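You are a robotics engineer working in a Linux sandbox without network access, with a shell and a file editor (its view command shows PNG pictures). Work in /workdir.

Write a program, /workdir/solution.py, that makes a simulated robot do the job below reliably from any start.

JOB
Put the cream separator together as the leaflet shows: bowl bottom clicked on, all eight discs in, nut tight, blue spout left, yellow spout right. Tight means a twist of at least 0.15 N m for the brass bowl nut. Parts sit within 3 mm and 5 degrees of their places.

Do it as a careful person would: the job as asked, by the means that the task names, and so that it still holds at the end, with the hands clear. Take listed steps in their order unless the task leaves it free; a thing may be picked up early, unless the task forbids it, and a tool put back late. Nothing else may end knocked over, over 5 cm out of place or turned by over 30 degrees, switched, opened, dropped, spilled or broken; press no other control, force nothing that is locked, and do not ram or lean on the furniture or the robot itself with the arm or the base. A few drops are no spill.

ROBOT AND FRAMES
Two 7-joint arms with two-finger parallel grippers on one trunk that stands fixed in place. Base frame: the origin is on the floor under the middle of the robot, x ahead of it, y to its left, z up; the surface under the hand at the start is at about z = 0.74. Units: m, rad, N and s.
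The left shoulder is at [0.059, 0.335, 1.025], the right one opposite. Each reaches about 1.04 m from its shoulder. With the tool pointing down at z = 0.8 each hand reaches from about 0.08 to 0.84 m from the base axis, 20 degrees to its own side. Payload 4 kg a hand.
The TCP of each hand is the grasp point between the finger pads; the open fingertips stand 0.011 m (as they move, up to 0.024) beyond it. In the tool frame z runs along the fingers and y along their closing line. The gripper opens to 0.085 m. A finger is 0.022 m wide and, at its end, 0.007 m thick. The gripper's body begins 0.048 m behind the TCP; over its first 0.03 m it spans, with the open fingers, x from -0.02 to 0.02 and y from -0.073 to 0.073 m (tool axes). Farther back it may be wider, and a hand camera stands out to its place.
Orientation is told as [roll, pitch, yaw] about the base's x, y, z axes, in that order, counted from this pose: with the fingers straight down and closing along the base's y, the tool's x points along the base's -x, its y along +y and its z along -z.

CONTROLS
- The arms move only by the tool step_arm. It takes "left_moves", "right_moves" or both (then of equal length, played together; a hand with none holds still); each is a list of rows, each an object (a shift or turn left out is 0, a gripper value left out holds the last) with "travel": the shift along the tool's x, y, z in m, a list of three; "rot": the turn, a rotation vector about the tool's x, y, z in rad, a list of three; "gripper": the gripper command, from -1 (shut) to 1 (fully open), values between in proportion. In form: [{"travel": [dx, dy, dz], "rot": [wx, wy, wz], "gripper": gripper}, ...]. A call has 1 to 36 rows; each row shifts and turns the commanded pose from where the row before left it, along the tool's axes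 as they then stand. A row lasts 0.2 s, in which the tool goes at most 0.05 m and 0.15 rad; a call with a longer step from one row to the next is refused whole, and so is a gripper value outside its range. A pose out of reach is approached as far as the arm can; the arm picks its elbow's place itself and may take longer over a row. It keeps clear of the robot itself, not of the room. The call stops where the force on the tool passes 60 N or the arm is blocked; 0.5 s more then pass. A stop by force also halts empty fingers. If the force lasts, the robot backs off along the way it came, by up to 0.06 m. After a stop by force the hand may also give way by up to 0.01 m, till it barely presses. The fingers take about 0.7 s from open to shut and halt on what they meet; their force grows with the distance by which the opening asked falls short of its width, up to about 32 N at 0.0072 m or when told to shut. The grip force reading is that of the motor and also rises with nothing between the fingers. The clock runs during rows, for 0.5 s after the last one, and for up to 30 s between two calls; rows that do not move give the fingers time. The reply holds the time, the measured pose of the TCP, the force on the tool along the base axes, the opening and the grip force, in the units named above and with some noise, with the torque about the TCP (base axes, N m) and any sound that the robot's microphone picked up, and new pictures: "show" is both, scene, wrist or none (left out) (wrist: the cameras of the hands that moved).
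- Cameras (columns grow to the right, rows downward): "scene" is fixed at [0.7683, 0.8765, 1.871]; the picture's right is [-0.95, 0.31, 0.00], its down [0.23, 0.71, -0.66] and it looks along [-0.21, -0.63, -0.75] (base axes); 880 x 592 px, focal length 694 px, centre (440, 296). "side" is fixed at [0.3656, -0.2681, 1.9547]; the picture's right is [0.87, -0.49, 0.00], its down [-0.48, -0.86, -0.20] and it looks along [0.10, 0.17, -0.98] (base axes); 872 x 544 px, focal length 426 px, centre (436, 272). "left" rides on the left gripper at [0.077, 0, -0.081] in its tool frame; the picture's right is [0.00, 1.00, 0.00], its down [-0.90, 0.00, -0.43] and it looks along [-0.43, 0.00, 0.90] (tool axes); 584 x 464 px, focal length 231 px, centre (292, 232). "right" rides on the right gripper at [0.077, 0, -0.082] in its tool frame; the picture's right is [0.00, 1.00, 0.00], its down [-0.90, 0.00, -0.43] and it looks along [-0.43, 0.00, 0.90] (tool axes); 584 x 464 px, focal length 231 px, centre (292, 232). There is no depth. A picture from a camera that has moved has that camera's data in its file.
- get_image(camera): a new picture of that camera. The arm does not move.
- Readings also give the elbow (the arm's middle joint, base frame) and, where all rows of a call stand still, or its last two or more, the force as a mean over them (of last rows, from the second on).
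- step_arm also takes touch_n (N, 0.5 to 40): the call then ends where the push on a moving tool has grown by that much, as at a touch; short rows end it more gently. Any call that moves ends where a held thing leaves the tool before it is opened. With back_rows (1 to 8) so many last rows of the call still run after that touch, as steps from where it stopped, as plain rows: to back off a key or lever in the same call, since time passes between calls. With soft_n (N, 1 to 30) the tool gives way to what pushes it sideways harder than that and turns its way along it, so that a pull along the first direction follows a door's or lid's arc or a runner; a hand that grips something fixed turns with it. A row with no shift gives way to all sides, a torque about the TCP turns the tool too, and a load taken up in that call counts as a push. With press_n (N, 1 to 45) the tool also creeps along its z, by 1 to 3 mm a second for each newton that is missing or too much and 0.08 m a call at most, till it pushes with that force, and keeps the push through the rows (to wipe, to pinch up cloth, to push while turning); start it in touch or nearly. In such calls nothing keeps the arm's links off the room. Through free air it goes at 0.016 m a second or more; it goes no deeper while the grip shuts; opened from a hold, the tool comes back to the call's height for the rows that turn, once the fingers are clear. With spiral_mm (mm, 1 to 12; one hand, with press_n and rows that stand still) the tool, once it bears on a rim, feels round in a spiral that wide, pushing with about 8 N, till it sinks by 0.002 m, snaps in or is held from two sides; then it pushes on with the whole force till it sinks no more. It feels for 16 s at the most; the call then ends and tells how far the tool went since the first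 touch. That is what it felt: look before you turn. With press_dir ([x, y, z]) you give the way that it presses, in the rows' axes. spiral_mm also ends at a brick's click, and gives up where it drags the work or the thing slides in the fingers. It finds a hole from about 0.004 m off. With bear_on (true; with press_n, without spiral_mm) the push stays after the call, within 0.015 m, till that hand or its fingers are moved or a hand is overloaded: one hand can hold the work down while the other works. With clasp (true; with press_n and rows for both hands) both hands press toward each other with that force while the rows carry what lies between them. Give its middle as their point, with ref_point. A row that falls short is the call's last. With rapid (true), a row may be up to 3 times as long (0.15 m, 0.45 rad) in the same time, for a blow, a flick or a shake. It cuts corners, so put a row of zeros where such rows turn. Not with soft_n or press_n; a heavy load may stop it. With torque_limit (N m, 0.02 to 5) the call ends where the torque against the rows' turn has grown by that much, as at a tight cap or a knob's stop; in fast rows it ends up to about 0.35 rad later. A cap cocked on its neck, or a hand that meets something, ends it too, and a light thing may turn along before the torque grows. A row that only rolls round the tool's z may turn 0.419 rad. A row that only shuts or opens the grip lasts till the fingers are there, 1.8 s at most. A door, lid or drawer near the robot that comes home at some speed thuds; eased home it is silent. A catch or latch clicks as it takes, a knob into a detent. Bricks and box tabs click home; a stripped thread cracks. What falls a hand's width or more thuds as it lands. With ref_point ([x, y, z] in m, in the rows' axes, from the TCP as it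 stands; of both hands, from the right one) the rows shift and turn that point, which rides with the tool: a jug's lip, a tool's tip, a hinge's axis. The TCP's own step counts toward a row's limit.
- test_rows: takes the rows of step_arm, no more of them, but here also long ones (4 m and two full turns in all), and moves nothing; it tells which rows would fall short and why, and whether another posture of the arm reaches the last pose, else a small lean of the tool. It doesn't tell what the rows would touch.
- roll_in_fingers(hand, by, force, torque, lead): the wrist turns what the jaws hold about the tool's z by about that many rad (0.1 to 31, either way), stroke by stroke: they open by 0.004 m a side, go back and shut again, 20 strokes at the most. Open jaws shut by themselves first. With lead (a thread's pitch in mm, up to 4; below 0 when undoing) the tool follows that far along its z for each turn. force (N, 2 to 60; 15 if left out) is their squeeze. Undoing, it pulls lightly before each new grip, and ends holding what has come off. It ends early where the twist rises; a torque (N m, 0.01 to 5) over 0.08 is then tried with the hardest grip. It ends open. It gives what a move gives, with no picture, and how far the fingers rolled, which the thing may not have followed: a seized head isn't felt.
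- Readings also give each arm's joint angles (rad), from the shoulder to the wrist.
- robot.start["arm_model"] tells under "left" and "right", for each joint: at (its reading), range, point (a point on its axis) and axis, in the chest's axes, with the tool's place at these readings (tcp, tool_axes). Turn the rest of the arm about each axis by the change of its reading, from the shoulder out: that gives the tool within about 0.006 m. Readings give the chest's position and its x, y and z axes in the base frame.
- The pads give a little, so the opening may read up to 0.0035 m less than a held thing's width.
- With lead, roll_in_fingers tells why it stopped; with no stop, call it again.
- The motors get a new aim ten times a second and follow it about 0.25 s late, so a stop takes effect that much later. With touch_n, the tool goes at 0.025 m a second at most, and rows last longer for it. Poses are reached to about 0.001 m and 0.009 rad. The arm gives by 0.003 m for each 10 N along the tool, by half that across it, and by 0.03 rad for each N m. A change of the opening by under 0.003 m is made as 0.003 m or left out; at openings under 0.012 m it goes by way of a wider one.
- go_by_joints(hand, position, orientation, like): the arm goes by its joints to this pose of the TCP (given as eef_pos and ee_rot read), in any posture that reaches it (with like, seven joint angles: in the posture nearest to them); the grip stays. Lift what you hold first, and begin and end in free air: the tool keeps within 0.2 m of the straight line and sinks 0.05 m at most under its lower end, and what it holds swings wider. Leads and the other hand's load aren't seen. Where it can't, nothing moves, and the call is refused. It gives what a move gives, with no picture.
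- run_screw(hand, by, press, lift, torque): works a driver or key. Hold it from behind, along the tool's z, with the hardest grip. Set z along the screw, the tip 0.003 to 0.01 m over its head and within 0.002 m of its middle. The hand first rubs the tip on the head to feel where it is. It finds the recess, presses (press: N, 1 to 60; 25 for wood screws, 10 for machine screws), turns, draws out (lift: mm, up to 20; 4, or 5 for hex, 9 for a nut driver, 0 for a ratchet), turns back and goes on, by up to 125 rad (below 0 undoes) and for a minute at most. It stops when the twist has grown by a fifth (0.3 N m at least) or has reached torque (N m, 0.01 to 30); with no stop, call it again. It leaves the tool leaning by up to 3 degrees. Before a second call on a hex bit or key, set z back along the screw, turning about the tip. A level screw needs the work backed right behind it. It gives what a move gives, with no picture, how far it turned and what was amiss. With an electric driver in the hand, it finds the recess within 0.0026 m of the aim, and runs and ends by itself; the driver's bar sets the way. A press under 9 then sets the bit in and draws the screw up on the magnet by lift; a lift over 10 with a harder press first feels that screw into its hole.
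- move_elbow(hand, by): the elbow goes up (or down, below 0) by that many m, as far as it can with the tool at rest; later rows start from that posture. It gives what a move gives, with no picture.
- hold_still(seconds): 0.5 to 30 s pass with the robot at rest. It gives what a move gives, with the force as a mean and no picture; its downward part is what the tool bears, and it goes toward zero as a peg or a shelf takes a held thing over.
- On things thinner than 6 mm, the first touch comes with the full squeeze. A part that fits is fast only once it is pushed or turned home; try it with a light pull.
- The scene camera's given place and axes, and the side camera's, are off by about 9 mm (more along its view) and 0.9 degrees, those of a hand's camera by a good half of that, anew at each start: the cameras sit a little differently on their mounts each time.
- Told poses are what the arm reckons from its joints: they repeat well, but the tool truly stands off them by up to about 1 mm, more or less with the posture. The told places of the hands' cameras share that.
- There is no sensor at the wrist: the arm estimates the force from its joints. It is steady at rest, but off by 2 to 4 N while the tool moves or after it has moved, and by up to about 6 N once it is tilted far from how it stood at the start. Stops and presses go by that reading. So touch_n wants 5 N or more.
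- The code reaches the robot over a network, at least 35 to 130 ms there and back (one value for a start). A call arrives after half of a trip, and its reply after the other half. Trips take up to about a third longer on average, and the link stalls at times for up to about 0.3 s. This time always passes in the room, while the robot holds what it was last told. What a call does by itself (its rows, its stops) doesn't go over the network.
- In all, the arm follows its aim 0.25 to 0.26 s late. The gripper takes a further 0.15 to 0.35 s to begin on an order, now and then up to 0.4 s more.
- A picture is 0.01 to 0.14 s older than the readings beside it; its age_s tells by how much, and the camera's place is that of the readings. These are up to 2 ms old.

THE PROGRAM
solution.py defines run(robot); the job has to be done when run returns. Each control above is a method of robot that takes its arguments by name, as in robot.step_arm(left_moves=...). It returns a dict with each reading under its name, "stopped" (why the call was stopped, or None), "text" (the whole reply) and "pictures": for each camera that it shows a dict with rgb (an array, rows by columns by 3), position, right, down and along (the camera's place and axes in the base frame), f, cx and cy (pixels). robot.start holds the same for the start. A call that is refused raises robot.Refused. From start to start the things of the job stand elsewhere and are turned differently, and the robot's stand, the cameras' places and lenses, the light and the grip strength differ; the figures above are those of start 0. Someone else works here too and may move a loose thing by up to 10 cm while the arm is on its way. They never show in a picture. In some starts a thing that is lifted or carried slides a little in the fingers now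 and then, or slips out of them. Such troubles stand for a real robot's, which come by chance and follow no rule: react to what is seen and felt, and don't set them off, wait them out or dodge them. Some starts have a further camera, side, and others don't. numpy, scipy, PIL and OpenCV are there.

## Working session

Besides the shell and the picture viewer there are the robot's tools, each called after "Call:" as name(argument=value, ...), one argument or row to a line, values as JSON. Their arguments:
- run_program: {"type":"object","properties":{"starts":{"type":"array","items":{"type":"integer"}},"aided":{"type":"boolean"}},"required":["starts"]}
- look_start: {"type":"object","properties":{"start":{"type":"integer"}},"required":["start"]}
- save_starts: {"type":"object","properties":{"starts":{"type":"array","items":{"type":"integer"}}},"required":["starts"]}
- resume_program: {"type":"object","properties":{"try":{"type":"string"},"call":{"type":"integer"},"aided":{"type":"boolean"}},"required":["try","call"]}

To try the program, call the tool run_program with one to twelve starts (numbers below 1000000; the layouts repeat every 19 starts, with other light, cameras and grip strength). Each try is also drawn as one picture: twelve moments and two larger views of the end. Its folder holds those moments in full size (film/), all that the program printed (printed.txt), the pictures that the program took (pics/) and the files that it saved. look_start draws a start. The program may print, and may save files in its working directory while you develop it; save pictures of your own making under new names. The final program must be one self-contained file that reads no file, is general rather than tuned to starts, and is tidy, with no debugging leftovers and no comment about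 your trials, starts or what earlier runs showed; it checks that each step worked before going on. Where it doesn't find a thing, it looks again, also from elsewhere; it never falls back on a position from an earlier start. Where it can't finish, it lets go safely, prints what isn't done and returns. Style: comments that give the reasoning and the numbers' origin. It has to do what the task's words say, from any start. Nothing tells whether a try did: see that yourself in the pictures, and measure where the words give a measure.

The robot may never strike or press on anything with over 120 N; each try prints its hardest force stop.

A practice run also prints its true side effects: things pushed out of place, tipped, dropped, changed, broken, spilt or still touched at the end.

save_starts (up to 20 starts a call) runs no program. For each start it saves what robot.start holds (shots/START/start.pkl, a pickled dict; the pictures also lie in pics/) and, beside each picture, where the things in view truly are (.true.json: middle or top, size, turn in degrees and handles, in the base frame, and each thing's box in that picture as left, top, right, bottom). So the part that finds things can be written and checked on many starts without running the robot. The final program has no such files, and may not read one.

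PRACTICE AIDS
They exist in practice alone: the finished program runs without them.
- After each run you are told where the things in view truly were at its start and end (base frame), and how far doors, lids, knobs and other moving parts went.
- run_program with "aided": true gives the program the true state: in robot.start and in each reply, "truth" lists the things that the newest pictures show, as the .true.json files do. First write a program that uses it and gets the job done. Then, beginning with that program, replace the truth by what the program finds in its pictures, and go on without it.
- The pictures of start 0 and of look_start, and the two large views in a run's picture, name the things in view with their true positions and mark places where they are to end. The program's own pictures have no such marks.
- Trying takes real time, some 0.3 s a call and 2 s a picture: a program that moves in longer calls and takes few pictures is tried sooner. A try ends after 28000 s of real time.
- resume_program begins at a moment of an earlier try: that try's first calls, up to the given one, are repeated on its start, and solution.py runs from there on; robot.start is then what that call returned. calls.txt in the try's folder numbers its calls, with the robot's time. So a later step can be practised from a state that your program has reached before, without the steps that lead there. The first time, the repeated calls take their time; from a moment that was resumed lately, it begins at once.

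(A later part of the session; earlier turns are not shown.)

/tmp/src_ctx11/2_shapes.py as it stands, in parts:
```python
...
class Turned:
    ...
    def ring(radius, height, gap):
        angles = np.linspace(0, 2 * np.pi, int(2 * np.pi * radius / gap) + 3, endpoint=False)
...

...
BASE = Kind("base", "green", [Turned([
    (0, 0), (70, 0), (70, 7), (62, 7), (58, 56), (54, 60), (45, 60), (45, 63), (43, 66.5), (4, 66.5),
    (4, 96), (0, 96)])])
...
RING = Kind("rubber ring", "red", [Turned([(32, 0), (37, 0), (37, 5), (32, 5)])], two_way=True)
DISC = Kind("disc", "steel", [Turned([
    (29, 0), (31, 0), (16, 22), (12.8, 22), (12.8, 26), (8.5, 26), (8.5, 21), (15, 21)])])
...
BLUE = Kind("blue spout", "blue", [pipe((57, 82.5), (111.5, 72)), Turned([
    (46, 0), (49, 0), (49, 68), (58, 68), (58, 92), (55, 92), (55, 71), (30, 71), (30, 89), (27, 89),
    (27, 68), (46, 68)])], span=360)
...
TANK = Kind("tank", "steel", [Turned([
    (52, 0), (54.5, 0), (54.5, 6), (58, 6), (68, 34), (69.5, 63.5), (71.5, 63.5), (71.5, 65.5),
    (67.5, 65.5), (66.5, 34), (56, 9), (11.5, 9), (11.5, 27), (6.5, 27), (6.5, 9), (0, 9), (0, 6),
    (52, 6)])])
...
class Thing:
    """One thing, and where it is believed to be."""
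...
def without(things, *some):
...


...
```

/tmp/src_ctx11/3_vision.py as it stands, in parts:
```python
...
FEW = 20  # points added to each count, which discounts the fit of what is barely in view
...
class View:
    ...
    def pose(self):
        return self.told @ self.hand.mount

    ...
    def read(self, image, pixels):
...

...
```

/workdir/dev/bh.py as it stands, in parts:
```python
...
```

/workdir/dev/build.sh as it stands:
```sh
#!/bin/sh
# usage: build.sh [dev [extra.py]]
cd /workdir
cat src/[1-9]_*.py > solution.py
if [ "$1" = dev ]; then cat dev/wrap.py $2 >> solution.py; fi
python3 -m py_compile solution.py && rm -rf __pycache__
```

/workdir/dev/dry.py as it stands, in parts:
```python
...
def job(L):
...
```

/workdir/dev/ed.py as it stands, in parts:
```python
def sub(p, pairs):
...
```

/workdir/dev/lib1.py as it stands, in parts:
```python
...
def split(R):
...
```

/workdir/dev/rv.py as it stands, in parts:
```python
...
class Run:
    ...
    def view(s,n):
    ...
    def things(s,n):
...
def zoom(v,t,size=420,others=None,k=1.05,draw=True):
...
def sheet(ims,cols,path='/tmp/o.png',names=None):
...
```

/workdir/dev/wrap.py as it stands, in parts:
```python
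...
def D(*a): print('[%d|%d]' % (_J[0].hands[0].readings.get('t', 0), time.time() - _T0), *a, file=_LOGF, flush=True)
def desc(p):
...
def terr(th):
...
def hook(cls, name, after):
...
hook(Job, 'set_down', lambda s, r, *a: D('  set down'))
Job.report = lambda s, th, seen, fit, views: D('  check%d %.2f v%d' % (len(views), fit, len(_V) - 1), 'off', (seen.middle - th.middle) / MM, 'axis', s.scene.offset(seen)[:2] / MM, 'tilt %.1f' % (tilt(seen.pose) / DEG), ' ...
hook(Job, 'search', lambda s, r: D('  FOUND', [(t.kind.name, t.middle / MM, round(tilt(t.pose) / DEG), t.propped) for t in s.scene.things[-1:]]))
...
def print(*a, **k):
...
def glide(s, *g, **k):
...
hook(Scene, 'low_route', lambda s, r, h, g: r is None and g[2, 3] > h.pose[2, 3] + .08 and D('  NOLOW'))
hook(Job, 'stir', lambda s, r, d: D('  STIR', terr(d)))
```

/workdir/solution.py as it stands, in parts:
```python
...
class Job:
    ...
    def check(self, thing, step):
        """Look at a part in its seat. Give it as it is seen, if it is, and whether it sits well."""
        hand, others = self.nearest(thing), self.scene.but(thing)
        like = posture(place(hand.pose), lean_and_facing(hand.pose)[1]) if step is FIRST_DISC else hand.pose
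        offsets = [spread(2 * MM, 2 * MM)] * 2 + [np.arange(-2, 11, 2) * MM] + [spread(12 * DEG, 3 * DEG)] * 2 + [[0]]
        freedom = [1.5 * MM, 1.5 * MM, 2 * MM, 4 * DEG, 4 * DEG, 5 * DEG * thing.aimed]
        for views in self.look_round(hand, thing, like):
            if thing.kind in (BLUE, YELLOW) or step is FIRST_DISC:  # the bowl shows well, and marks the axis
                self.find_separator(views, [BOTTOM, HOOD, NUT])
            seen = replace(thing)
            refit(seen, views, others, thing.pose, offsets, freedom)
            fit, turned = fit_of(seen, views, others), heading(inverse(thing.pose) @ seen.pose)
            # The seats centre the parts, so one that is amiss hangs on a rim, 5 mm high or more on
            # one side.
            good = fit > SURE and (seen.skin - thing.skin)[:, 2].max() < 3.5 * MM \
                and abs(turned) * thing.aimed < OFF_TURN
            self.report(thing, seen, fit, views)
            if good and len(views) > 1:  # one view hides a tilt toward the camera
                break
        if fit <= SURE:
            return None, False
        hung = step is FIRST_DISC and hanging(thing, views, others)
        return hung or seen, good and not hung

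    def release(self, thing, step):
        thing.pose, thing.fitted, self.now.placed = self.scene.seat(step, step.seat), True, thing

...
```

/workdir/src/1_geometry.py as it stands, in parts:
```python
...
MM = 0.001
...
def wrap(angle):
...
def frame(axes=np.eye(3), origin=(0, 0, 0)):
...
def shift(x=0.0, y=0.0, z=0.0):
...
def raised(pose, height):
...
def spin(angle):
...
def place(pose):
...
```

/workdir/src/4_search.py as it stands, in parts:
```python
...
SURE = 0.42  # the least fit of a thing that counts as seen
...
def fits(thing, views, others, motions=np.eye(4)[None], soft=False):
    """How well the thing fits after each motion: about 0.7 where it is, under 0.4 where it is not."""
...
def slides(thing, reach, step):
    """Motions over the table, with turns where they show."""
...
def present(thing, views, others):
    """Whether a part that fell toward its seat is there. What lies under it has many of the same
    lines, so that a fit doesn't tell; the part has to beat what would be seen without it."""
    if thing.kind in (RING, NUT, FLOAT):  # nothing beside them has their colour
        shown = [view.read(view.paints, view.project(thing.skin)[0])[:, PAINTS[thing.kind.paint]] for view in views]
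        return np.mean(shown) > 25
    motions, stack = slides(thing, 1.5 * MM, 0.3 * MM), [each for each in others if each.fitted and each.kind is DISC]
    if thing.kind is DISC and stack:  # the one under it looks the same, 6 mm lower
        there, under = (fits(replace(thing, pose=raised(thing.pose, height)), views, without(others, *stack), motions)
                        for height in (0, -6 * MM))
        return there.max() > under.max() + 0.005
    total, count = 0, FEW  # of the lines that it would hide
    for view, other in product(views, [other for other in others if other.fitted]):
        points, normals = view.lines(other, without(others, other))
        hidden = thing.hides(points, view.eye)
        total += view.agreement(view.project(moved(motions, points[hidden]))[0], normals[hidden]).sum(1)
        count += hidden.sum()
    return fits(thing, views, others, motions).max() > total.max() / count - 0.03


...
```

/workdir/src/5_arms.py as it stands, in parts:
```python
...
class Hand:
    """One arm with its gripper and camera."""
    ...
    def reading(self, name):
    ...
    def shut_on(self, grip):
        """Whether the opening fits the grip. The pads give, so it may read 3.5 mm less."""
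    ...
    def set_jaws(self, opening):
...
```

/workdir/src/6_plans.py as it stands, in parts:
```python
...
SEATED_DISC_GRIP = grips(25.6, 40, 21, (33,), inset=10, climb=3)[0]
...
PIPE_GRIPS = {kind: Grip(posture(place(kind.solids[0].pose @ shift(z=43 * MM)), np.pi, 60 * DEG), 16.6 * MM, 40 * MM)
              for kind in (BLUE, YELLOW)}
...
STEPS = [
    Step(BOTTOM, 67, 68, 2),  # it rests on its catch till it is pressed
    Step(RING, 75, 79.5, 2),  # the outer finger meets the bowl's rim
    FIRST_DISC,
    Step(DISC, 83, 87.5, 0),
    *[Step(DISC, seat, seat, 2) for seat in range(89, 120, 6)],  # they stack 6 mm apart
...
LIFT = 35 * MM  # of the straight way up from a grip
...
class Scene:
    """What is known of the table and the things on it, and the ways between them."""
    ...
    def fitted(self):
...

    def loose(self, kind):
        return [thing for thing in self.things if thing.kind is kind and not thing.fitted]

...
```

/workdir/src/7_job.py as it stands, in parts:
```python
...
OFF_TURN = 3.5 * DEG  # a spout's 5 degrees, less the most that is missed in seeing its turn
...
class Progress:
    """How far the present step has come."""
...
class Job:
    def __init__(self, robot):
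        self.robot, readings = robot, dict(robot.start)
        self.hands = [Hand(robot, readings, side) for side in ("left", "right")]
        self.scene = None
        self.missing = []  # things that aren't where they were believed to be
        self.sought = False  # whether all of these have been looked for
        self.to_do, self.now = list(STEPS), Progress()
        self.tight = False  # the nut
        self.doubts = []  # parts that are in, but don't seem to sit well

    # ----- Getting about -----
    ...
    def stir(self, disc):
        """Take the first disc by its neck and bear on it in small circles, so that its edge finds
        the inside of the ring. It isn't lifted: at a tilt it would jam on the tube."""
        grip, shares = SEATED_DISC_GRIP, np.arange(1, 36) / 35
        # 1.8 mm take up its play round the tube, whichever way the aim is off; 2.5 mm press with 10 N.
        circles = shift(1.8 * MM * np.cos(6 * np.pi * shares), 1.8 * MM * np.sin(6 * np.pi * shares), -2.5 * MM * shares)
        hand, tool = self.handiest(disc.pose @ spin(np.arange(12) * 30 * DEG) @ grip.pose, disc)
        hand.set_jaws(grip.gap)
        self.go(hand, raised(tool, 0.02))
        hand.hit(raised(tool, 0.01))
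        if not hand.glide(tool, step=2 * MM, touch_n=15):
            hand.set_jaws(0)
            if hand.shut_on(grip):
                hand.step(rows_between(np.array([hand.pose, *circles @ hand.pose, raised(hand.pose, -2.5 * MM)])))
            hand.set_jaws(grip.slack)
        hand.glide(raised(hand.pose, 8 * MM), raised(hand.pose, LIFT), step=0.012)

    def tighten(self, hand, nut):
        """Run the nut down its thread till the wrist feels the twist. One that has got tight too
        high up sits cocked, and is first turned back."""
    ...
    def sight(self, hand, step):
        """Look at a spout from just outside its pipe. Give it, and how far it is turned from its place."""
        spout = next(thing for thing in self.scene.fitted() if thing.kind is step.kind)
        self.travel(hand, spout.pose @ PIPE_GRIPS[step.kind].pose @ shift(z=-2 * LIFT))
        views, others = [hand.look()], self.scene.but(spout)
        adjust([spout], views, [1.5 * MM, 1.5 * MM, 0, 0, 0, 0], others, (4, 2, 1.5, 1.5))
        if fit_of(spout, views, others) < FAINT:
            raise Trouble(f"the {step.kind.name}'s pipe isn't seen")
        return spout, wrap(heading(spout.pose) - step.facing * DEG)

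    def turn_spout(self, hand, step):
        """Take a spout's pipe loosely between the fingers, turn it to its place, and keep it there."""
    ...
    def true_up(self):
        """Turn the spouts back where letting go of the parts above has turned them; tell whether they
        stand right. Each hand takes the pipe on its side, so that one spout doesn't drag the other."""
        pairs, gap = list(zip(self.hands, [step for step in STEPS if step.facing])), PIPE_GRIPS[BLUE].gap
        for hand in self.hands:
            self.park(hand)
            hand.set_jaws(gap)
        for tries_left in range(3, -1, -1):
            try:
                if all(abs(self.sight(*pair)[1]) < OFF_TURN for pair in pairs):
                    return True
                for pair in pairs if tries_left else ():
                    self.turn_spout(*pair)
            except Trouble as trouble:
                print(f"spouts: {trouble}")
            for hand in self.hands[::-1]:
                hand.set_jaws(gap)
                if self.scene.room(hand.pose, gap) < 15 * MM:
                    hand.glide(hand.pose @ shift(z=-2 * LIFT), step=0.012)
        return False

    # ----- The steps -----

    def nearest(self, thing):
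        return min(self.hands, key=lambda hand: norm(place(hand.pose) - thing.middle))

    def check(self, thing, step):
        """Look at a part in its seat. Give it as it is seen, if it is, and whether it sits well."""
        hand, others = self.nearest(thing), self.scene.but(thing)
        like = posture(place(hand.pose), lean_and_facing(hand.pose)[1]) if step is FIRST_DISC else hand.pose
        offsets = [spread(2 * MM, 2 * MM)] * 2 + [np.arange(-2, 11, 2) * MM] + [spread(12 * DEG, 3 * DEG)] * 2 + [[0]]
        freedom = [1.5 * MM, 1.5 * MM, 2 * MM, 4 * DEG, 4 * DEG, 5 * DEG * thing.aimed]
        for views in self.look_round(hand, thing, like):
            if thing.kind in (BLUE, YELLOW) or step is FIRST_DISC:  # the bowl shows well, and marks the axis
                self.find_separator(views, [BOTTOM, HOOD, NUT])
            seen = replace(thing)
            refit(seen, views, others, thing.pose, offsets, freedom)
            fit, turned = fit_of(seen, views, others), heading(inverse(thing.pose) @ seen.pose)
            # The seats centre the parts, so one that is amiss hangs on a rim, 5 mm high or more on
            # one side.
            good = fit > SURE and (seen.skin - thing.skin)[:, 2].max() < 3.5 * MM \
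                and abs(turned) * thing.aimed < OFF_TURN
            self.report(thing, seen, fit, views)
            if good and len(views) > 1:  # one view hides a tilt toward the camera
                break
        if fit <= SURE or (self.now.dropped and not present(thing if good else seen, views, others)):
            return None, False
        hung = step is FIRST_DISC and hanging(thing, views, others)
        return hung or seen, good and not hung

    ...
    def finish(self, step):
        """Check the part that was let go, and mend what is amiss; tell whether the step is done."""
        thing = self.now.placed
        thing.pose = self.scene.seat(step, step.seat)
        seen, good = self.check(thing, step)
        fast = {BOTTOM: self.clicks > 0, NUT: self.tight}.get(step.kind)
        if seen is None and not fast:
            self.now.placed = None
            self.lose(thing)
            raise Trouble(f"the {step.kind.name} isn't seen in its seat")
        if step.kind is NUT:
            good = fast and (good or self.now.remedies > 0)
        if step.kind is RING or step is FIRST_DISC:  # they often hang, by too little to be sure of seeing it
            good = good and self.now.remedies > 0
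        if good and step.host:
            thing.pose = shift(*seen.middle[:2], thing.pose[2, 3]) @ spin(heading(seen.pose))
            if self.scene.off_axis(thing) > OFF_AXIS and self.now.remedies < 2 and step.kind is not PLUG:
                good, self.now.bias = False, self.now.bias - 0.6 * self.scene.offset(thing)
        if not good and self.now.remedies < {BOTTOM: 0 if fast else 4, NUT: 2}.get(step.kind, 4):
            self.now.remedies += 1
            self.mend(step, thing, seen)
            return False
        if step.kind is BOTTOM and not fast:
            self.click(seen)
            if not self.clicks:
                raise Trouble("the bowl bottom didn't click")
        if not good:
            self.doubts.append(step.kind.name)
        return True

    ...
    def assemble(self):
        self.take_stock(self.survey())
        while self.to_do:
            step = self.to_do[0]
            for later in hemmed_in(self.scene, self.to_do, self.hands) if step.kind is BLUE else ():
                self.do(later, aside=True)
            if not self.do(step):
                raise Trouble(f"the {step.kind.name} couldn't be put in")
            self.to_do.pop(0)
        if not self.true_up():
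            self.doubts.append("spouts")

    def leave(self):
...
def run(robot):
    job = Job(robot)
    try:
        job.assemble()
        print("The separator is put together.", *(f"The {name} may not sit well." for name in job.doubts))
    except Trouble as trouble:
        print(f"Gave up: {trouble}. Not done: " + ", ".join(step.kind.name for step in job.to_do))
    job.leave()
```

```bash
cd /workdir; cat > /tmp/e4.py <<'EOF'
exec(open('/workdir/dev/ed.py').read())
sub('src/4_search.py',[
('''    motions, stack = slides(thing, 1.5 * MM, 0.3 * MM), [each for each in others if each.fitted and each.kind is DISC]
    if thing.kind is DISC and stack:  # the one under it looks the same, 6 mm lower
        there, under = (fits(replace(thing, pose=raised(thing.pose, height)), views, without(others, *stack), motions)
                        for height in (0, -6 * MM))
        return there.max() > under.max() + 0.005
    total, count = 0, FEW  # of the lines that it would hide
''','''    motions, total, count = slides(thing, 1.5 * MM, 0.3 * MM), 0, FEW
'''),
('''lines, so that a fit doesn't tell; the part has to beat what would be seen without it."""''','''lines, so that its fit alone doesn't tell: it has to beat that of the lines that it would hide."""'''),
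])
sub('src/7_job.py',[
('''        if fit <= SURE or (self.now.dropped and not present(thing if good else seen, views, others)):
            return None, False
''','''        if fit <= SURE:
            return None, False
        if self.now.dropped:  # a disc looks just like the one under it, and has to be felt for
            if not (present(thing if good else seen, views, others) if thing.kind is not DISC
                    else not good or self.stir(thing)):
                return None, False
'''),
('''        """Take the first disc by its neck and bear on it in small circles, so that its edge finds
        the inside of the ring. It isn't lifted: at a tilt it would jam on the tube."""
        grip, shares = SEATED_DISC_GRIP, np.arange(1, 36) / 35
        # 1.8 mm take up its play round the tube, whichever way the aim is off; 2.5 mm press with 10 N.
        circles = shift(1.8 * MM * np.cos(6 * np.pi * shares), 1.8 * MM * np.sin(6 * np.pi * shares), -2.5 * MM * shares)
''','''        """Take a seated disc by its neck and bear on it in small circles, so that its edge finds the
        inside of the ring. It isn't lifted: at a tilt it would jam on the tube. Tell whether it is there."""
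        grip, shares = SEATED_DISC_GRIP, np.arange(1, 36) / 35
        # 1.8 mm take up its play round the tube, whichever way the aim is off; 2.5 mm press with 10 N.
        circles = frame(origin=place(spin(6 * np.pi * shares) @ shift(1.8 * MM, 0, -2.5 * MM * shares)))
'''),
('''        if not hand.glide(tool, step=2 * MM, touch_n=15):
            hand.set_jaws(0)
            if hand.shut_on(grip):
                hand.step(''','''        there = hand.glide(tool, step=2 * MM, touch_n=15)
        if not there:
            hand.set_jaws(0)
            there = hand.shut_on(grip)
            if there:
                hand.step('''),
('''        hand.glide(raised(hand.pose, 8 * MM), raised(hand.pose, LIFT), step=0.012)

    def tighten''','''        hand.glide(raised(hand.pose, 8 * MM), raised(hand.pose, LIFT), step=0.012)
        return there

    def tighten'''),
('''        if not self.true_up():
            self.doubts.append("spouts")
''','''        self.true_up()
'''),
('''        """Turn the spouts back where letting go of the parts above has turned them; tell whether they
        stand right. Each hand takes the pipe on its side, so that one spout doesn't drag the other."""''',
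'''        """Turn the spouts back where letting go of the parts above has turned them. Each hand takes
        the pipe on its side, so that one spout doesn't drag the other."""'''),
('''        for tries_left in range(3, -1, -1):
            try:
                if all(abs(self.sight(*pair)[1]) < OFF_TURN for pair in pairs):
                    return True
                for pair in pairs if tries_left else ():
                    self.turn_spout(*pair)
''','''        for tries in range(4):
            try:
                if all(abs(self.sight(*pair)[1]) < OFF_TURN for pair in pairs):
                    break
                for pair in pairs if tries < 3 else ():
                    self.turn_spout(*pair)
'''),
('''                    hand.glide(hand.pose @ shift(z=-2 * LIFT), step=0.012)
        return False
''','''                    hand.glide(hand.pose @ shift(z=-2 * LIFT), step=0.012)
        else:
            self.doubts.append("turn of the spouts")
        tank, step = next((thing, step) for thing, step in product(self.scene.fitted(), STEPS)
                          if thing.kind is step.kind is TANK)
        if tries and not self.check(tank, step)[1]:  # it rides on them, and may have been shaken
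            self.doubts.append("seat of the tank")
'''),
('''            self.doubts.append(step.kind.name)
''','''            self.doubts.append(f"seat of the {step.kind.name}")
'''),
('''        self.doubts = []  # parts that are in, but don't seem to sit well
''','''        self.doubts = []  # what is done, but doesn't look right
'''),
('''*(f"The {name} may not sit well." for name in job.doubts))''','''*(f"The {what} may be amiss." for what in job.doubts))'''),
('''            self.report(thing, seen, fit, views)
''',''),
])
s=open('/workdir/src/1_geometry.py').read()
sub('dev/wrap.py',[
('''Job.report = lambda s, th, seen, fit, views: D(''','''_fit_of = fit_of
def fit_of(seen, views, others):
    r = _fit_of(seen, views, others); f = sys._getframe(1)
    if f.f_code.co_name == 'check': _J[0].report(f.f_locals['thing'], seen, r, views)
    return r
Job.report = lambda s, th, seen, fit, views: D('''),
("hook(Job, 'stir', lambda s, r, d: D('  STIR', terr(d)))","hook(Job, 'stir', lambda s, r, d: D('  STIR', r, terr(d)))"),
])
EOF
python /tmp/e4.py; grep -n "def check" -A32 src/7_job.py; cat dev/dry.py | head -60
```

```text
528:    def check(self, thing, step):
529-        """Look at a part in its seat. Give it as it is seen, if it is, and whether it sits well."""
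530-        hand, others = self.nearest(thing), self.scene.but(thing)
531-        like = posture(place(hand.pose), lean_and_facing(hand.pose)[1]) if step is FIRST_DISC else hand.pose
532-        offsets = [spread(2 * MM, 2 * MM)] * 2 + [np.arange(-2, 11, 2) * MM] + [spread(12 * DEG, 3 * DEG)] * 2 + [[0]]
533-        freedom = [1.5 * MM, 1.5 * MM, 2 * MM, 4 * DEG, 4 * DEG, 5 * DEG * thing.aimed]
534-        for views in self.look_round(hand, thing, like):
535-            if thing.kind in (BLUE, YELLOW) or step is FIRST_DISC:  # the bowl shows well, and marks the axis
536-                self.find_separator(views, [BOTTOM, HOOD, NUT])
537-            seen = replace(thing)
538-            refit(seen, views, others, thing.pose, offsets, freedom)
539-            fit, turned = fit_of(seen, views, others), heading(inverse(thing.pose) @ seen.pose)
540-            # The seats centre the parts, so one that is amiss hangs on a rim, 5 mm high or more on
541-            # one side.
542-            good = fit > SURE and (seen.skin - thing.skin)[:, 2].max() < 3.5 * MM \
543-                and abs(turned) * thing.aimed < OFF_TURN
544-            if good and len(views) > 1:  # one view hides a tilt toward the camera
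545-                break
546-        if fit <= SURE:
547-            return None, False
548-        if self.now.dropped:  # a disc looks just like the one under it, and has to be felt for
549-            if not (present(thing if good else seen, views, others) if thing.kind is not DISC
550-                    else not good or self.stir(thing)):
551-                return None, False
552-        hung = step is FIRST_DISC and hanging(thing, views, others)
553-        return hung or seen, good and not hung
554-
555-    def release(self, thing, step, dropped=False):
556-        thing.pose, thing.fitted = self.scene.seat(step, step.seat), True
557-        self.now.placed, self.now.dropped = thing, dropped
558-
559-    def bring(self, step):
560-        """Go on with bringing the step's part to its seat; tell whether it has been set down instead."""
"""dry run of the planner over the recorded layouts: dry.py [layouts]"""
exec(open('/workdir/dev/pl.py').read())
SC=pickle.load(open('/workdir/dev/scenes.pkl','rb'))
def job(L):
    table,T=SC[L]; J=Job.__new__(Job); J.hands=mkhands(); J.scene=Scene(table,[Thing(KINDS[n],p.copy(),f,pr) for n,p,f,pr in T]); J.can_follow=lambda h,g:True; J.to_do=list(STEPS); J.now=Progress(); return J
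def dry(J,step,thing):
    out=[]
    for _ in range(5):
        leg=J.choose(thing,step)
        if leg is None: out.append('NONE'); break
        out.append('%s%.1f%s'%(leg.hand.side[0]+'T'*(J.scene.margin<.005),leg.cost,'' if leg.rest is None else '>%d>'%(tilt(leg.end@inverse(leg.grip.pose))/DEG)))
        if leg.rest is None: break
        thing.pose=leg.rest; thing.propped=False
    thing.pose=J.scene.seat(step,step.seat); thing.fitted=True
    return ''.join(out)
if __name__=='__main__':
  for L in map(int,sys.argv[1:] or sorted(SC)):
    J=job(L); t0=time.time(); row=[]
    for step in STEPS:
        if step.kind is BLUE:
            for s in hemmed_in(J.scene,STEPS[STEPS.index(step):],J.hands):
                J.now.aside=True; th=J.scene.loose(s.kind)[0]; leg=J.choose(th,s); J.now.aside=False
                row.append('ASIDE %s %s'%(s.kind.name,leg and '%.1f %s'%(leg.cost,desc(leg.start))))
                if leg: th.pose=leg.rest
        th=min([t for t in J.scene.things if t.kind is step.kind and not t.fitted],key=J.scene.off_axis)
        r=dry(J,step,th)
        if step.kind is not DISC or len(r)>4: row.append(step.kind.name[-5:].strip()+':'+r)
    print(L,' '.join(row),'%ds'%(time.time()-t0),flush=True)
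```

```bash
cd /workdir; cat > /tmp/e5.py <<'EOF'
exec(open('/workdir/dev/ed.py').read())
sub('src/7_job.py',[
('''        if fit <= SURE:
            return None, False
        if self.now.dropped:  # a disc looks just like the one under it, and has to be felt for
            if not (present(thing if good else seen, views, others) if thing.kind is not DISC
                    else not good or self.stir(thing)):
                return None, False
''','''        there = fit > SURE
        if there and self.now.dropped and thing.kind is not DISC:
            there = present(thing if good else seen, views, others)
        elif good and self.now.dropped:  # a disc looks just like the one under it, and has to be felt for
            there = self.stir(thing)
        if not there:
            return None, False
'''),
('''        tank, step = next((thing, step) for thing, step in product(self.scene.fitted(), STEPS)
                          if thing.kind is step.kind is TANK)
        if tries and not self.check(tank, step)[1]:  # it rides on them, and may have been shaken
            self.doubts.append("seat of the tank")
''','''        # The tank rides on them, and may have been shaken.
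        if tries and not self.check(self.scene.seated(TANK), STEPS[-2])[1]:
            self.doubts.append("seat of the tank")
'''),
('''        spout = next(thing for thing in self.scene.fitted() if thing.kind is step.kind)
''','''        spout = self.scene.seated(step.kind)
'''),
('''        pairs, gap = list(zip(self.hands, [step for step in STEPS if step.facing])), PIPE_GRIPS[BLUE].gap
''','''        pairs, gap = list(zip(self.hands, [step for step in STEPS if step.facing])), PIPE_GRIPS[BLUE].gap
        self.now = Progress()
'''),
])
sub('src/6_plans.py',[
('''    def loose(self, kind):''','''    def seated(self, kind):
        return next(thing for thing in self.fitted() if thing.kind is kind)

    def loose(self, kind):'''),
])
EOF
python /tmp/e5.py; (python dev/dry.py 0 1 2 3 4 5 6 7 8 9 > /tmp/d1.txt 2>&1 &) ; timeout 570 python dev/dry.py 10 11 12 13 14 15 16 17 18 > /tmp/d2.txt 2>&1; cat /tmp/d1.txt /tmp/d2.txt | cut -c1-260
```

```text
0 ottom:l1.9 ring:l0.7 disc:l0.7 hood:r0.7 nut:r0.3 ASIDE float 1.3 (0.759,-0.121,0.780 f45 l15) spout:r0.0 spout:r0.0 amber:r0.3 float:r0.0 tank:r0.0 plug:r0.3 6s
1 ottom:r0.8 ring:r0.7 disc:r0.4 hood:l0.6 nut:r0.0 ASIDE plug 1.0 (0.500,-0.195,0.828 f-15 l0) spout:r0.0 spout:r0.0 amber:r0.0 float:r0.0 tank:r0.0 plug:r0.1 8s
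2 ottom:r4.9>109>r0.1 ring:l0.7 disc:l0.5 hood:l0.7 nut:l1.6>0>r0.0 ASIDE float 1.1 (0.685,-0.194,0.778 f0 l0) spout:r0.1 spout:r0.0 amber:r0.6 float:r0.2 tank:r0.0 plug:r0.3 13s
3 ottom:r0.2 ring:l0.7 disc:l0.4 hood:l0.4 nut:l0.4 spout:l0.3 spout:r0.3 amber:r0.1 float:r1.1 tank:r0.6 plug:r0.9 7s
4 ottom:l0.0 ring:l0.7 disc:l0.0 hood:l0.1 nut:l0.0 ASIDE plug 1.4 (0.610,0.005,0.828 f45 l0) spout:r0.1 spout:r0.0 amber:r0.0 float:r0.1 tank:r0.0 plug:r0.1 12s
5 ottom:r1.0 ring:l0.7 disc:l0.4 hood:l0.4 nut:r0.5 spout:r0.0 spout:r0.1 amber:r0.3 float:r0.5 tank:r0.0 plug:r0.3 6s
6 ottom:l0.0 ring:l0.7 disc:l0.0 hood:l0.0 nut:r0.0 spout:r0.5 spout:r0.2 amber:r0.0 float:r0.1 tank:r0.0 plug:r0.3 7s
7 ottom:r0.7 ring:l0.7 disc:l0.0 hood:l0.1 nut:l0.0 ASIDE float 1.0 (0.544,-0.152,0.778 f0 l0) spout:l0.3 spout:r0.4 amber:r0.3 float:r0.0 tank:r0.0 plug:r0.2 8s
10 ottom:l0.7 ring:l0.7 disc:l0.0 hood:l0.0 nut:l0.0 ASIDE plug 1.0 (0.473,-0.035,0.828 f-59 l0) spout:l0.0 spout:r0.2 amber:r0.0 float:r0.3 tank:r0.0 plug:l0.0 11s
11 ottom:r1.2 ring:l0.7 disc:l0.4 hood:l0.4 nut:l0.3 spout:l0.2 spout:r0.4 amber:r0.1 float:r0.6 tank:r0.1 plug:l0.7 6s
12 ottom:l0.0 ring:l0.7 disc:l0.1 hood:l0.3 nut:r0.0 ASIDE plug 1.6 (0.503,-0.158,0.825 f45 l29) spout:r0.0 spout:r0.4 amber:r0.0 float:r0.1 tank:r0.0 plug:r0.0 12s
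13 ottom:l1.5 ring:l0.7 disc:l0.0 hood:l0.5 nut:l0.0 spout:r0.0 spout:r0.0 amber:r0.0 float:r0.1 tank:r0.0 plug:r0.2 7s
14 ottom:r0.3 ring:l0.7 disc:l0.7 hood:r0.6 nut:r0.0 spout:r0.0 spout:r0.3 amber:r0.4 float:r0.6 tank:r0.0 plug:r0.3 5s
15 ottom:r0.9 ring:l0.7 disc:l0.0 hood:l0.1 nut:l0.0 ASIDE plug 1.5 (0.519,-0.107,0.828 f-105 l0) spout:l0.5 spout:r0.0 amber:r0.2 float:r0.0 tank:r0.0 plug:r0.1 12s
16 ottom:r3.1 ring:l0.7 disc:l0.4 hood:r0.7 nut:r0.1 ASIDE plug 1.0 (0.582,0.031,0.828 f-15 l0) spout:r0.5 spout:r0.0 amber:r0.0 float:r0.0 tank:r0.1 plug:r0.3 9s
17 ottom:l0.0 ring:l0.7 disc:l0.0 hood:l0.0 nut:l0.0 spout:l0.0 spout:r0.1 amber:r0.2 float:r0.6 tank:r0.0 plug:l0.3 8s
18 ottom:l0.1 ring:l0.7 disc:l0.4 hood:l0.7 nut:l0.3 ASIDE plug 1.6 (0.700,-0.069,0.827 f29 l15) spout:l0.3 spout:r0.4 amber:r0.6 float:r0.3 tank:r0.1 plug:l0.4 9s
```

```bash
cd /workdir; cat dev/x28.py | head -40; cat dev/x_short.py; grep -n "RUBBER" -A14 runs/030_start105/dev.txt | cut -c1-170 | head -24; tail -3 /tmp/d1.txt | cut -c1-200
```

```text
_check = Job.check; _FORCE = [2]
def check(s, th, st):
    seen, good = _check(s, th, st)
    if st is FIRST_DISC and good and _FORCE[0]:
        _FORCE[0] -= 1; s.now.remedies = 0; s.now.bias = -0.7 * MM * unit(axis(seen.pose) * (1, 1, 0)); D('  forced retake'); return seen, False
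    return seen, good
Job.check = check
_true_up = Job.true_up
def true_up(s):
    r = _true_up(s); steps = [st for st in STEPS if st.facing]
    for a, b in ((0, -8), (6, 0)):
        D('SPOIL', a, b); steps[0].facing += a; steps[1].facing += b; _true_up(s); steps[0].facing -= a; steps[1].facing -= b
        D('MEND'); r = _true_up(s)
    return r
Job.true_up = true_up
_ALL=list(STEPS)
del STEPS[4:]
_sv=Job.survey
def sv(s):
    global STEPS
    keep=STEPS; STEPS=_ALL; _sv(s); STEPS=keep
Job.survey=sv
15:[165|435] RUBBER RING left c0.7 (0.530,0.575,0.766 f0 l45) (0.513,0.095,0.846 f-59 l45)  seat
16-[174|461]   inspect v23 0.88 err [-0.   0.3  0.5] tilt 0.0/0 
17-[191|500]   fingers 0.76 v25 err [ 1.   0.5 -0.4] tilt 3.3/1 op 4.4 chg [-1.2  0.4 -1.9] 3.4
18-[191|502]   held left c0.7 (0.530,0.575,0.801 f0 l44) (0.513,0.095,0.846 f-58 l48)  seat
19-[200|528]   fingers 0.76 v26 err [ 0.4 -0.5 -0.3] tilt 2.4/1 op 4.1 chg [-1.2 -0.3 -0.9] 2.5
20-[200|528]   host 0.00 moved [0. 0.] at [487.9  69.7]
21-[209|557]   lower  [ 0.2  0.2 87.5] [-1.4 -1.6  1.5]
22-[209|558]   fingers 0.73 v27 err [ 0.2 -0.7  0. ] tilt 0.1/3 op 4.1 chg [-0.  -0.1  0. ] 0.1
23-[209|558]   host 0.52 moved [0.2 0.5] at [488.1  70.2]
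24-[214|574]   lower  [ 0.5 -0.4 78.4] [-2.  -1.9  5.3]
25-[214|576]   fingers 0.72 v28 err [ 0.3 -0.  -0.5] tilt 2.6/5 op 4.1 chg [-0.8 -0.1 -1.3] 2.7
26-[220|595]   check1 0.85 v29 off [-0.1  0.7  1.5] axis [-0.1  0.7] tilt 0.4  seat err [ 0.1 -0.8 -3.5] tilt 0.0/6
27-[228|612]   UNFOLD left [ 0.6  0.6  2.   1.7  2.6 -1.7 -1.8]
28-[228|613]   CANNOT left (0.448,0.054,0.903 f21 l14) (0.448,0.054,0.903 f21 l14) left hand would fall short: row 13 (row 13: joint 6, 7 at its end (1 is at the shoulder
29-[228|615]   CANNOT left (0.487,0.070,0.969 f21 l0) (0.487,0.070,0.969 f21 l0) left hand would fall short: row 13 (row 13: joint 6, 7 at its end (1 is at the shoulder);
    table,T=SC[L]; J=Job.__new__(Job); J.hands=mkhands(); J.scene=Scene(table,[Thing(KINDS[n],p.copy(),f,pr) for n,p,f,pr in T]); J.can_follow=lambda h,g:True; J.to_do=list(STEPS); J.now=Progress(); r
            ~~^^^
KeyError: 9
```

```bash
cd /workdir; for s in 106 107 108 110 111 112 113 118; do echo "$s $(grep -A22 'RUBBER' runs/030_start$s/dev.txt | grep 'check1' | head -1 | cut -c1-150)"; done; cat > dev/states.py <<'EOF'
"""states.py run:view ... -> dev/x_state.py with restore(job) for whichever moment is resumed"""
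exec(open('/workdir/dev/pl.py').read())
import base64
B={}
for a in sys.argv[1:]:
    run,n=a.split(':'); n=int(n); R=Run(run); r=R.L[n]
    calls=[l.split() for l in open(R.dir+'/calls.txt') if 'get_image' in l]
    B[float(calls[n][1])]=dict(things=r['things'],mounts={s:(h.mount,h.camera) for s,h in R.hands.items()},side=r['side'])
    print(R.dir.split('/')[-1],'call',calls[n][0],calls[n][1],r['by'],r['side'],[t[0] for t in r['things'] if t[2]][-2:],'held',[t[0] for t in r['things'] if t[3]])
open('/workdir/dev/x_state.py','w').write('''
import base64
_BB = pickle.loads(base64.b64decode(%r))
_KINDS = {k.name: k for k in list(globals().values()) if isinstance(k, Kind)}
def restore(job):
    _B = _BB[min(_BB, key=lambda t: abs(t - job.robot.start['t']))]
    T = [Thing(_KINDS[n], p, f) for n, p, f, h in _B['things']]
    b = next(t for t in T if t.kind is BASE); T.sort(key=lambda t: (t is not b, not t.fitted, t.pose[2, 3])); x, y = place(b.pose)[:2]
    job.scene = Scene(np.float32([(x - .24, y - .635), (x + .435, y - .635), (x + .435, y + .635), (x - .24, y + .635)]), T)
    for h in job.hands: h.mount, h.camera = _B['mounts'][h.side]; h.heard = 'snap'
    job.to_do = STEPS[sum(t.fitted for t in T) - 1:]; job.tight = True
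    return next(h for h in job.hands if h.side == _B['side'])
''' % base64.b64encode(pickle.dumps(B)).decode())
EOF
```

```text
106 [221|590]   check1 0.83 v29 off [0.8 1.1 0.4] axis [0.8 1.1] tilt 0.5  seat err [ 0.2 -1.1  0.5] tilt 0.0/0
107 [229|597]   check1 0.86 v29 off [-0.   0.3  0.6] axis [-0.   0.3] tilt 0.5  seat err [0.5 0.1 0.5] tilt 0.0/0
108 [208|588]   check1 0.73 v29 off [0.3 1.9 0.4] axis [0.3 1.9] tilt 3.4  seat err [-0.3 -3.4 -3.5] tilt 0.0/6
110 [197|547]   check1 0.86 v28 off [-0.1 -0.4  1.8] axis [-0.1 -0.4] tilt 0.5  seat err [ 1.2 -0.5  0.5] tilt 0.0/0
111 [222|615]   check1 0.85 v29 off [0.3 0.3 1.2] axis [0.3 0.3] tilt 2.6  seat err [ 0.4  0.3 -3.5] tilt 0.0/6
112 [221|594]   check1 0.85 v34 off [-0.8  0.6  2. ] axis [-0.8  0.6] tilt 0.3  seat err [ 1.4 -1.4 -3.5] tilt 0.0/5
113 [185|513]   check1 0.86 v28 off [0.2 0.3 1.4] axis [0.2 0.3] tilt 0.5  seat err [-0.8 -0.3  0.5] tilt 0.0/0
118 [196|533]   check1 0.88 v28 off [ 0.1 -0.1  1.6] axis [ 0.1 -0.1] tilt 0.4  seat err [0.1 0.1 0.5] tilt 0.0/0
```

```bash
cd /workdir; python dev/states.py '030*105:29' '030*108:29' '030*111:29' '030*112:34'; cat > dev/x31.py <<'EOF'

def assemble(job):
    hand = restore(job); job.to_do = STEPS[1:]
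    job.now.placed = job.scene.seated(RING)
    _g = Hand.glide
    def g(s, *a, **k):
        r = _g(s, *a, **k)
        if k.get('touch_n') == 7 and sys._getframe(1).f_code.co_name == 'sweep': D('   sweep', s.side, desc(a[0]), r, s.reading('wrist_force'))
        return r
    Hand.glide = g
    while not job.finish(STEPS[1]): pass
    D('RING DONE', terr(job.scene.seated(RING)))
Job.assemble = assemble
Job.leave = lambda s: None
EOF
dev/build.sh dev "dev/x_state.py dev/x31.py"
```

```text
030_start105 call 110 221.1 look_at<look_round left ['base', 'bowl bottom'] held []
030_start108 call 110 208.9 look_at<look_round left ['base', 'bowl bottom'] held []
030_start111 call 110 222.4 look_at<look_round left ['base', 'bowl bottom'] held []
030_start112 call 129 221.4 look_at<look_round left ['base', 'bowl bottom'] held []
```

Call:
resume_program(
  try="030_start105",
  call=110,
  aided=true,
)

```text
start 105: the program ran to its end; ended at 307 s after 52 calls; force stops 0; side effects: none; picture: runs/031_start105/film.png
truly, at the start (base frame, m): red rubber ring middle [0.539, 0.54, 0.742], turned 115.0 degrees; separator disc middle [0.293, 0.143, 0.753], turned 0.0 degrees; separator disc middle [0.287, 0.265, 0.753], turned -91.0 degrees; separator disc middle [0.318, 0.375, 0.753], turned -111.0 degrees; separator disc middle [0.31, 0.52, 0.753], turned -11.0 degrees; separator disc middle [0.399, 0.131, 0.753], turned 23.0 degrees; separator disc middle [0.405, 0.288, 0.753], turned -90.0 degrees; separator disc middle [0.411, 0.391, 0.753], turned -92.0 degrees; separator disc middle [0.41, 0.493, 0.753], turned -86.0 degrees; white top disc middle [0.605, 0.331, 0.758], turned 177.0 degrees; separator bowl hood middle [0.489, 0.304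, 0.784], turned -87.0 degrees; blue skim spout middle [0.34, -0.114, 0.786], turned -86.0 degrees; yellow cream spout middle [0.39, -0.332, 0.756], turned 11.0 degrees; white float chamber middle [0.578, -0.144, 0.76], turned -108.0 degrees; red float middle [0.707, -0.025, 0.75], turned 149.0 degrees; steel milk tank middle [0.636, -0.348, 0.773], turned 92.0 degrees
truly, at the end (base frame, m): red rubber ring middle [0.488, 0.07, 0.82], turned 47.0 degrees; separator disc middle [0.293, 0.143, 0.753], turned 0.0 degrees; separator disc middle [0.287, 0.265, 0.753], turned -91.0 degrees; separator disc middle [0.318, 0.375, 0.753], turned -111.0 degrees; separator disc middle [0.31, 0.52, 0.753], turned -11.0 degrees; separator disc middle [0.399, 0.131, 0.753], turned 23.0 degrees; separator disc middle [0.405, 0.288, 0.753], turned -90.0 degrees; separator disc middle [0.411, 0.391, 0.753], turned -92.0 degrees; separator disc middle [0.41, 0.493, 0.753], turned -86.0 degrees; white top disc middle [0.605, 0.331, 0.758], turned 177.0 degrees; separator bowl hood middle [0.489, 0.304, 0.784], turned -87.0 degrees; blue skim spout middle [0.34, -0.114, 0.786], turned -86.0 degrees; yellow cream spout middle [0.39, -0.332, 0.756], turned 11.0 degrees; white float chamber middle [0.578, -0.144, 0.76], turned -108.0 degrees; red float middle [0.707, -0.025, 0.75], turned 149.0 degrees; steel milk tank middle [0.636, -0.348, 0.773], turned 92.0 degrees
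The separator is put together.
```

Call:
resume_program(
  try="030_start108",
  call=110,
  aided=true,
)

```text
start 108: the program ran to its end; ended at 259 s after 29 calls; force stops 1, the hardest at 60 N; side effects: none; picture: runs/032_start108/film.png
truly, at the start (base frame, m): red rubber ring middle [0.6, 0.341, 0.748], turned 40.0 degrees; separator disc middle [0.375, 0.089, 0.753], turned -90.0 degrees; separator disc middle [0.342, 0.177, 0.753], turned -96.0 degrees; separator disc middle [0.336, 0.27, 0.753], turned 11.0 degrees; separator disc middle [0.327, 0.422, 0.753], turned -121.0 degrees; separator disc middle [0.468, 0.046, 0.753], turned 176.0 degrees; separator disc middle [0.456, 0.192, 0.753], turned -70.0 degrees; separator disc middle [0.43, 0.283, 0.753], turned -83.0 degrees; separator disc middle [0.429, 0.468, 0.753], turned 33.0 degrees; white top disc middle [0.644, 0.198, 0.758], turned 135.0 degrees; separator bowl hood middle [0.724, 0.008, 0.784], turned -67.0 degrees; blue skim spout middle [0.425, -0.241, 0.786], turned -96.0 degrees; yellow cream spout middle [0.396, -0.478, 0.756], turned 138.0 degrees; white float chamber middle [0.739, -0.148, 0.76], turned 129.0 degrees; red float middle [0.305, -0.061, 0.75], turned -115.0 degrees; steel milk tank middle [0.61, -0.394, 0.773], turned 93.0 degrees
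truly, at the end (base frame, m): red rubber ring middle [0.537, -0.03, 0.817], turned 0.0 degrees; separator disc middle [0.375, 0.089, 0.753], turned -90.0 degrees; separator disc middle [0.342, 0.177, 0.753], turned -96.0 degrees; separator disc middle [0.336, 0.27, 0.753], turned 11.0 degrees; separator disc middle [0.327, 0.422, 0.753], turned -121.0 degrees; separator disc middle [0.468, 0.046, 0.753], turned 176.0 degrees; separator disc middle [0.456, 0.192, 0.753], turned -70.0 degrees; separator disc middle [0.43, 0.283, 0.753], turned -83.0 degrees; separator disc middle [0.429, 0.468, 0.753], turned 33.0 degrees; white top disc middle [0.644, 0.198, 0.758], turned 135.0 degrees; separator bowl hood middle [0.724, 0.008, 0.784], turned -67.0 degrees; blue skim spout middle [0.425, -0.241, 0.786], turned -96.0 degrees; yellow cream spout middle [0.396, -0.478, 0.756], turned 138.0 degrees; white float chamber middle [0.739, -0.148, 0.76], turned 129.0 degrees; red float middle [0.305, -0.061, 0.75], turned -115.0 degrees; steel milk tank middle [0.61, -0.394, 0.773], turned 93.0 degrees
The separator is put together.
```

```bash
cd /workdir; cat runs/031_start105/dev.txt | cut -c1-200; echo; cat runs/032_start108/dev.txt | cut -c1-200
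```

```text
[228|414]   UNFOLD left [ 0.6  0.6  2.   1.7  2.6 -1.7 -1.8]
[232|425]   check1 0.82 v0 off [-0.1  0.7  1.5] axis [-0.1  0.7] tilt 0.1  seat err [ 0.1 -0.8 -3.5] tilt 0.0/6
[237|435]   UNFOLD left [ 0.6  0.6  2.   1.7  2.6 -1.7 -1.7]
[237|436]   CANNOT left (0.448,0.054,0.903 f21 l14) (0.448,0.054,0.903 f21 l14) left hand would fall short: row 13 (row 13: joint 6, 7 at its end (1 is at the shoulder); short by 0.004 m and 0.0 rad; 
[237|438]   CANNOT left (0.487,0.070,0.969 f21 l0) (0.487,0.070,0.969 f21 l0) left hand would fall short: row 13 (row 13: joint 6, 7 at its end (1 is at the shoulder); short by 0.012 m and 0.017 rad; 
[241|448]   check2 0.87 v1 off [-0.1  0.8  2.5] axis [-0.1  0.8] tilt 1.6  seat err [ 0.1 -0.8 -3.5] tilt 0.0/6
[248|467]   UNFOLD left [ 0.6  0.5  1.9  1.7  2.7 -1.6 -1.9]
[253|481]   check3 0.89 v2 off [-0.2  0.7  2.7] axis [-0.2  0.7] tilt 1.6  seat err [ 0.1 -0.8 -3.5] tilt 0.0/6
[260|498]   UNFOLD left [ 0.5  0.7  2.   1.7  2.5 -1.8 -1.6]
[270|517]    sweep right (0.495,0.069,0.838 f89 l55) False [-1.8 -0.1 -1. ]
[272|522]    sweep right (0.481,0.069,0.838 f89 l55) False [-0.3  1.2  0.1]
[276|530]   UNFOLD left [ 0.5  0.7  2.   1.7  2.5 -1.8 -1.6]
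[292|557]    sweep right (0.484,0.065,0.838 f-15 l55) False [-1.   2.3  3.9]
[294|560]    sweep right (0.488,0.078,0.838 f-15 l55) False [-1.   0.9  3.5]
[296|562]   SWEPT err [ 0.1 -0.8 -3.5] tilt 0.0/6
[298|566]   UNFOLD left [ 0.5  0.7  2.   1.7  2.5 -1.8 -1.6]
[300|570]   check1 0.82 v3 off [-0.8 -0.1  1.7] axis [-0.8 -0.1] tilt 0.3  seat err [ 0.1  0.2 -2.5] tilt 0.0/5
[303|574]   UNFOLD left [ 0.5  0.7  2.   1.7  2.5 -1.8 -1.6]
[307|581]   check2 0.87 v4 off [-0.7 -0.2  1.7] axis [-0.7 -0.2] tilt 1.0  seat err [ 0.1  0.2 -2.5] tilt 0.0/5
[307|581] RING DONE err [ 0.1  0.2 -2.5] tilt 0.0/5
[307|581] !! The separator is put together.
[307|581] END peak MB 139 cpu 2

[210|420]   check1 0.77 v0 off [0.1 1.9 0.1] axis [0.1 1.9] tilt 4.1  seat err [-0.3 -3.4 -3.5] tilt 0.0/6
[214|428]   check2 0.81 v1 off [-0.1  2.1  1.9] axis [-0.1  2.1] tilt 4.8  seat err [-0.3 -3.4 -3.5] tilt 0.0/6
[222|445]   check3 0.85 v2 off [0.1 3.  4.4] axis [0.1 3. ] tilt 5.5  seat err [-0.3 -3.4 -3.5] tilt 0.0/6
[230|460]    sweep left (0.532,-0.028,0.838 f-90 l45) False [1.9 0.2 1.4]
[232|465]    sweep left (0.546,-0.028,0.838 f-90 l45) False [-1.3  0.3  2.5]
[248|495]    sweep right (0.539,-0.035,0.838 f14 l55) False [ 0.8  2.4 -1. ]
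[250|499]    sweep right (0.535,-0.021,0.838 f14 l55) False [1.9 2.3 0.1]
[252|503]   SWEPT err [-0.3 -3.4 -3.5] tilt 0.0/6
[254|508]   check1 0.83 v3 off [-0.7 -0.1  0.8] axis [-0.7 -0.1] tilt 1.2  seat err [ 1.7 -0.4  0.5] tilt 0.0/0
[258|516]   check2 0.88 v4 off [-0.7  0.   0.8] axis [-0.7  0. ] tilt 0.6  seat err [ 1.7 -0.4  0.5] tilt 0.0/0
[258|516] RING DONE err [ 1.7 -0.4  0.5] tilt 0.0/0
[258|516] !! The separator is put together.
[258|516] END peak MB 139 cpu 3
```

```bash
cd /workdir; cat > /tmp/v.py <<'EOF'
exec(open('/workdir/dev/rv.py').read())
R=Run('031*105'); ims=[]
for n in range(5):
    v=R.view(n); T=R.things(n); ring=next(t for t in T if t.kind is RING); ims.append(zoom(v,ring,520,draw=False,k=1.25))
    print(n,v.eye/MM,[ (t['centre'],t.get('tilt'),t.get('size'),{k:x for k,x in t.items() if k not in('centre','tilt','size','name','box')}) for t in R.L[n]['truth'] if 'ring' in t['name']])
sheet(ims,3)
print(place(T[0].pose)/MM,[ (t.kind.name,place(t.pose)/MM) for t in T if t.fitted])
EOF
python /tmp/v.py; grep -h "NUDGE" -B1 -A2 runs/030*/dev.txt | cut -c1-150 | head -24
```

```text
0 [ 462.8  104.3 1000.9] [([0.488, 0.071, 0.821], 6, [0.074, 0.074, 0.005], {'yaw': 47.0, 'foot_top_z': [0.814, 0.828]})]
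1 [ 494.9   66.5 1001.6] [([0.488, 0.071, 0.821], 6, [0.074, 0.074, 0.005], {'yaw': 47.0, 'foot_top_z': [0.814, 0.828]})]
2 [ 480.4   66.7 1001.6] [([0.488, 0.071, 0.821], 6, [0.074, 0.074, 0.005], {'yaw': 47.0, 'foot_top_z': [0.814, 0.828]})]
3 [ 455.    81.3 1002. ] [([0.488, 0.07, 0.82], 5, [0.074, 0.074, 0.005], {'yaw': 47.0, 'foot_top_z': [0.814, 0.827]})]
4 [514.1 128.3 993.6] [([0.488, 0.07, 0.82], 5, [0.074, 0.074, 0.005], {'yaw': 47.0, 'foot_top_z': [0.814, 0.827]})]
[488.1  70.2 740. ] [('base', array([488.1,  70.2, 740. ])), ('bowl bottom', array([488.1,  70.2, 807. ])), ('rubber ring', array([488.1,  70.2, 815. ]))]
[220|617]   check3 0.84 v31 off [0.1 2.6 4.5] axis [0.1 2.6] tilt 7.9  seat err [-0.3 -3.4 -3.5] tilt 0.0/6
[239|664]   NUDGE
[240|671]   check1 0.81 v32 off [-0.3  0.6  0.4] axis [-0.3  0.6] tilt 0.9  seat err [ 0.7 -1.4  0.5] tilt 0.0/0
[244|681]   check2 0.84 v33 off [0.  0.7 0.2] axis [0.  0.7] tilt 1.5  seat err [ 0.7 -1.4  0.5] tilt 0.0/0
--
[233|646]   check3 0.90 v31 off [-0.3  0.5  2.3] axis [-0.3  0.5] tilt 3.4  seat err [ 0.4  0.3 -3.5] tilt 0.0/6
[250|693]   NUDGE
[252|700]   check1 0.85 v32 off [-0.3  0.2  0.3] axis [-0.3  0.2] tilt 0.5  seat err [0.4 0.3 0.5] tilt 0.0/0
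[256|715]   check2 0.89 v33 off [-0.2  0.   0.3] axis [-0.2  0. ] tilt 0.4  seat err [0.4 0.3 0.5] tilt 0.0/0
--
[232|621]   check3 0.90 v36 off [-1.   1.   3.3] axis [-1.  1.] tilt 0.6  seat err [ 1.4 -1.4 -3.5] tilt 0.0/5
[244|648]   NUDGE
[245|653]   check1 0.84 v37 off [0.2 0.4 1.7] axis [0.2 0.4] tilt 1.2  seat err [ 0.4 -1.4 -2.5] tilt 0.0/5
[250|666]   check2 0.89 v38 off [-0.3  0.7  2.6] axis [-0.3  0.7] tilt 2.4  seat err [ 0.4 -1.4 -2.5] tilt 0.0/5
[257|687]   check3 0.91 v39 off [-0.2  0.8  2.7] axis [-0.2  0.8] tilt 2.3  seat err [ 0.4 -1.4 -2.5] tilt 0.0/5
[274|728]   NUDGE
[276|733]   check1 0.84 v40 off [-0.4  1.1  0.8] axis [-0.4  1.1] tilt 1.1  seat err [ 0.4 -1.4  0.5] tilt 0.0/0
[280|742]   check2 0.90 v41 off [-0.5  1.1  0.7] axis [-0.5  1.1] tilt 1.3  seat err [ 0.4 -1.4  0.5] tilt 0.0/0
```

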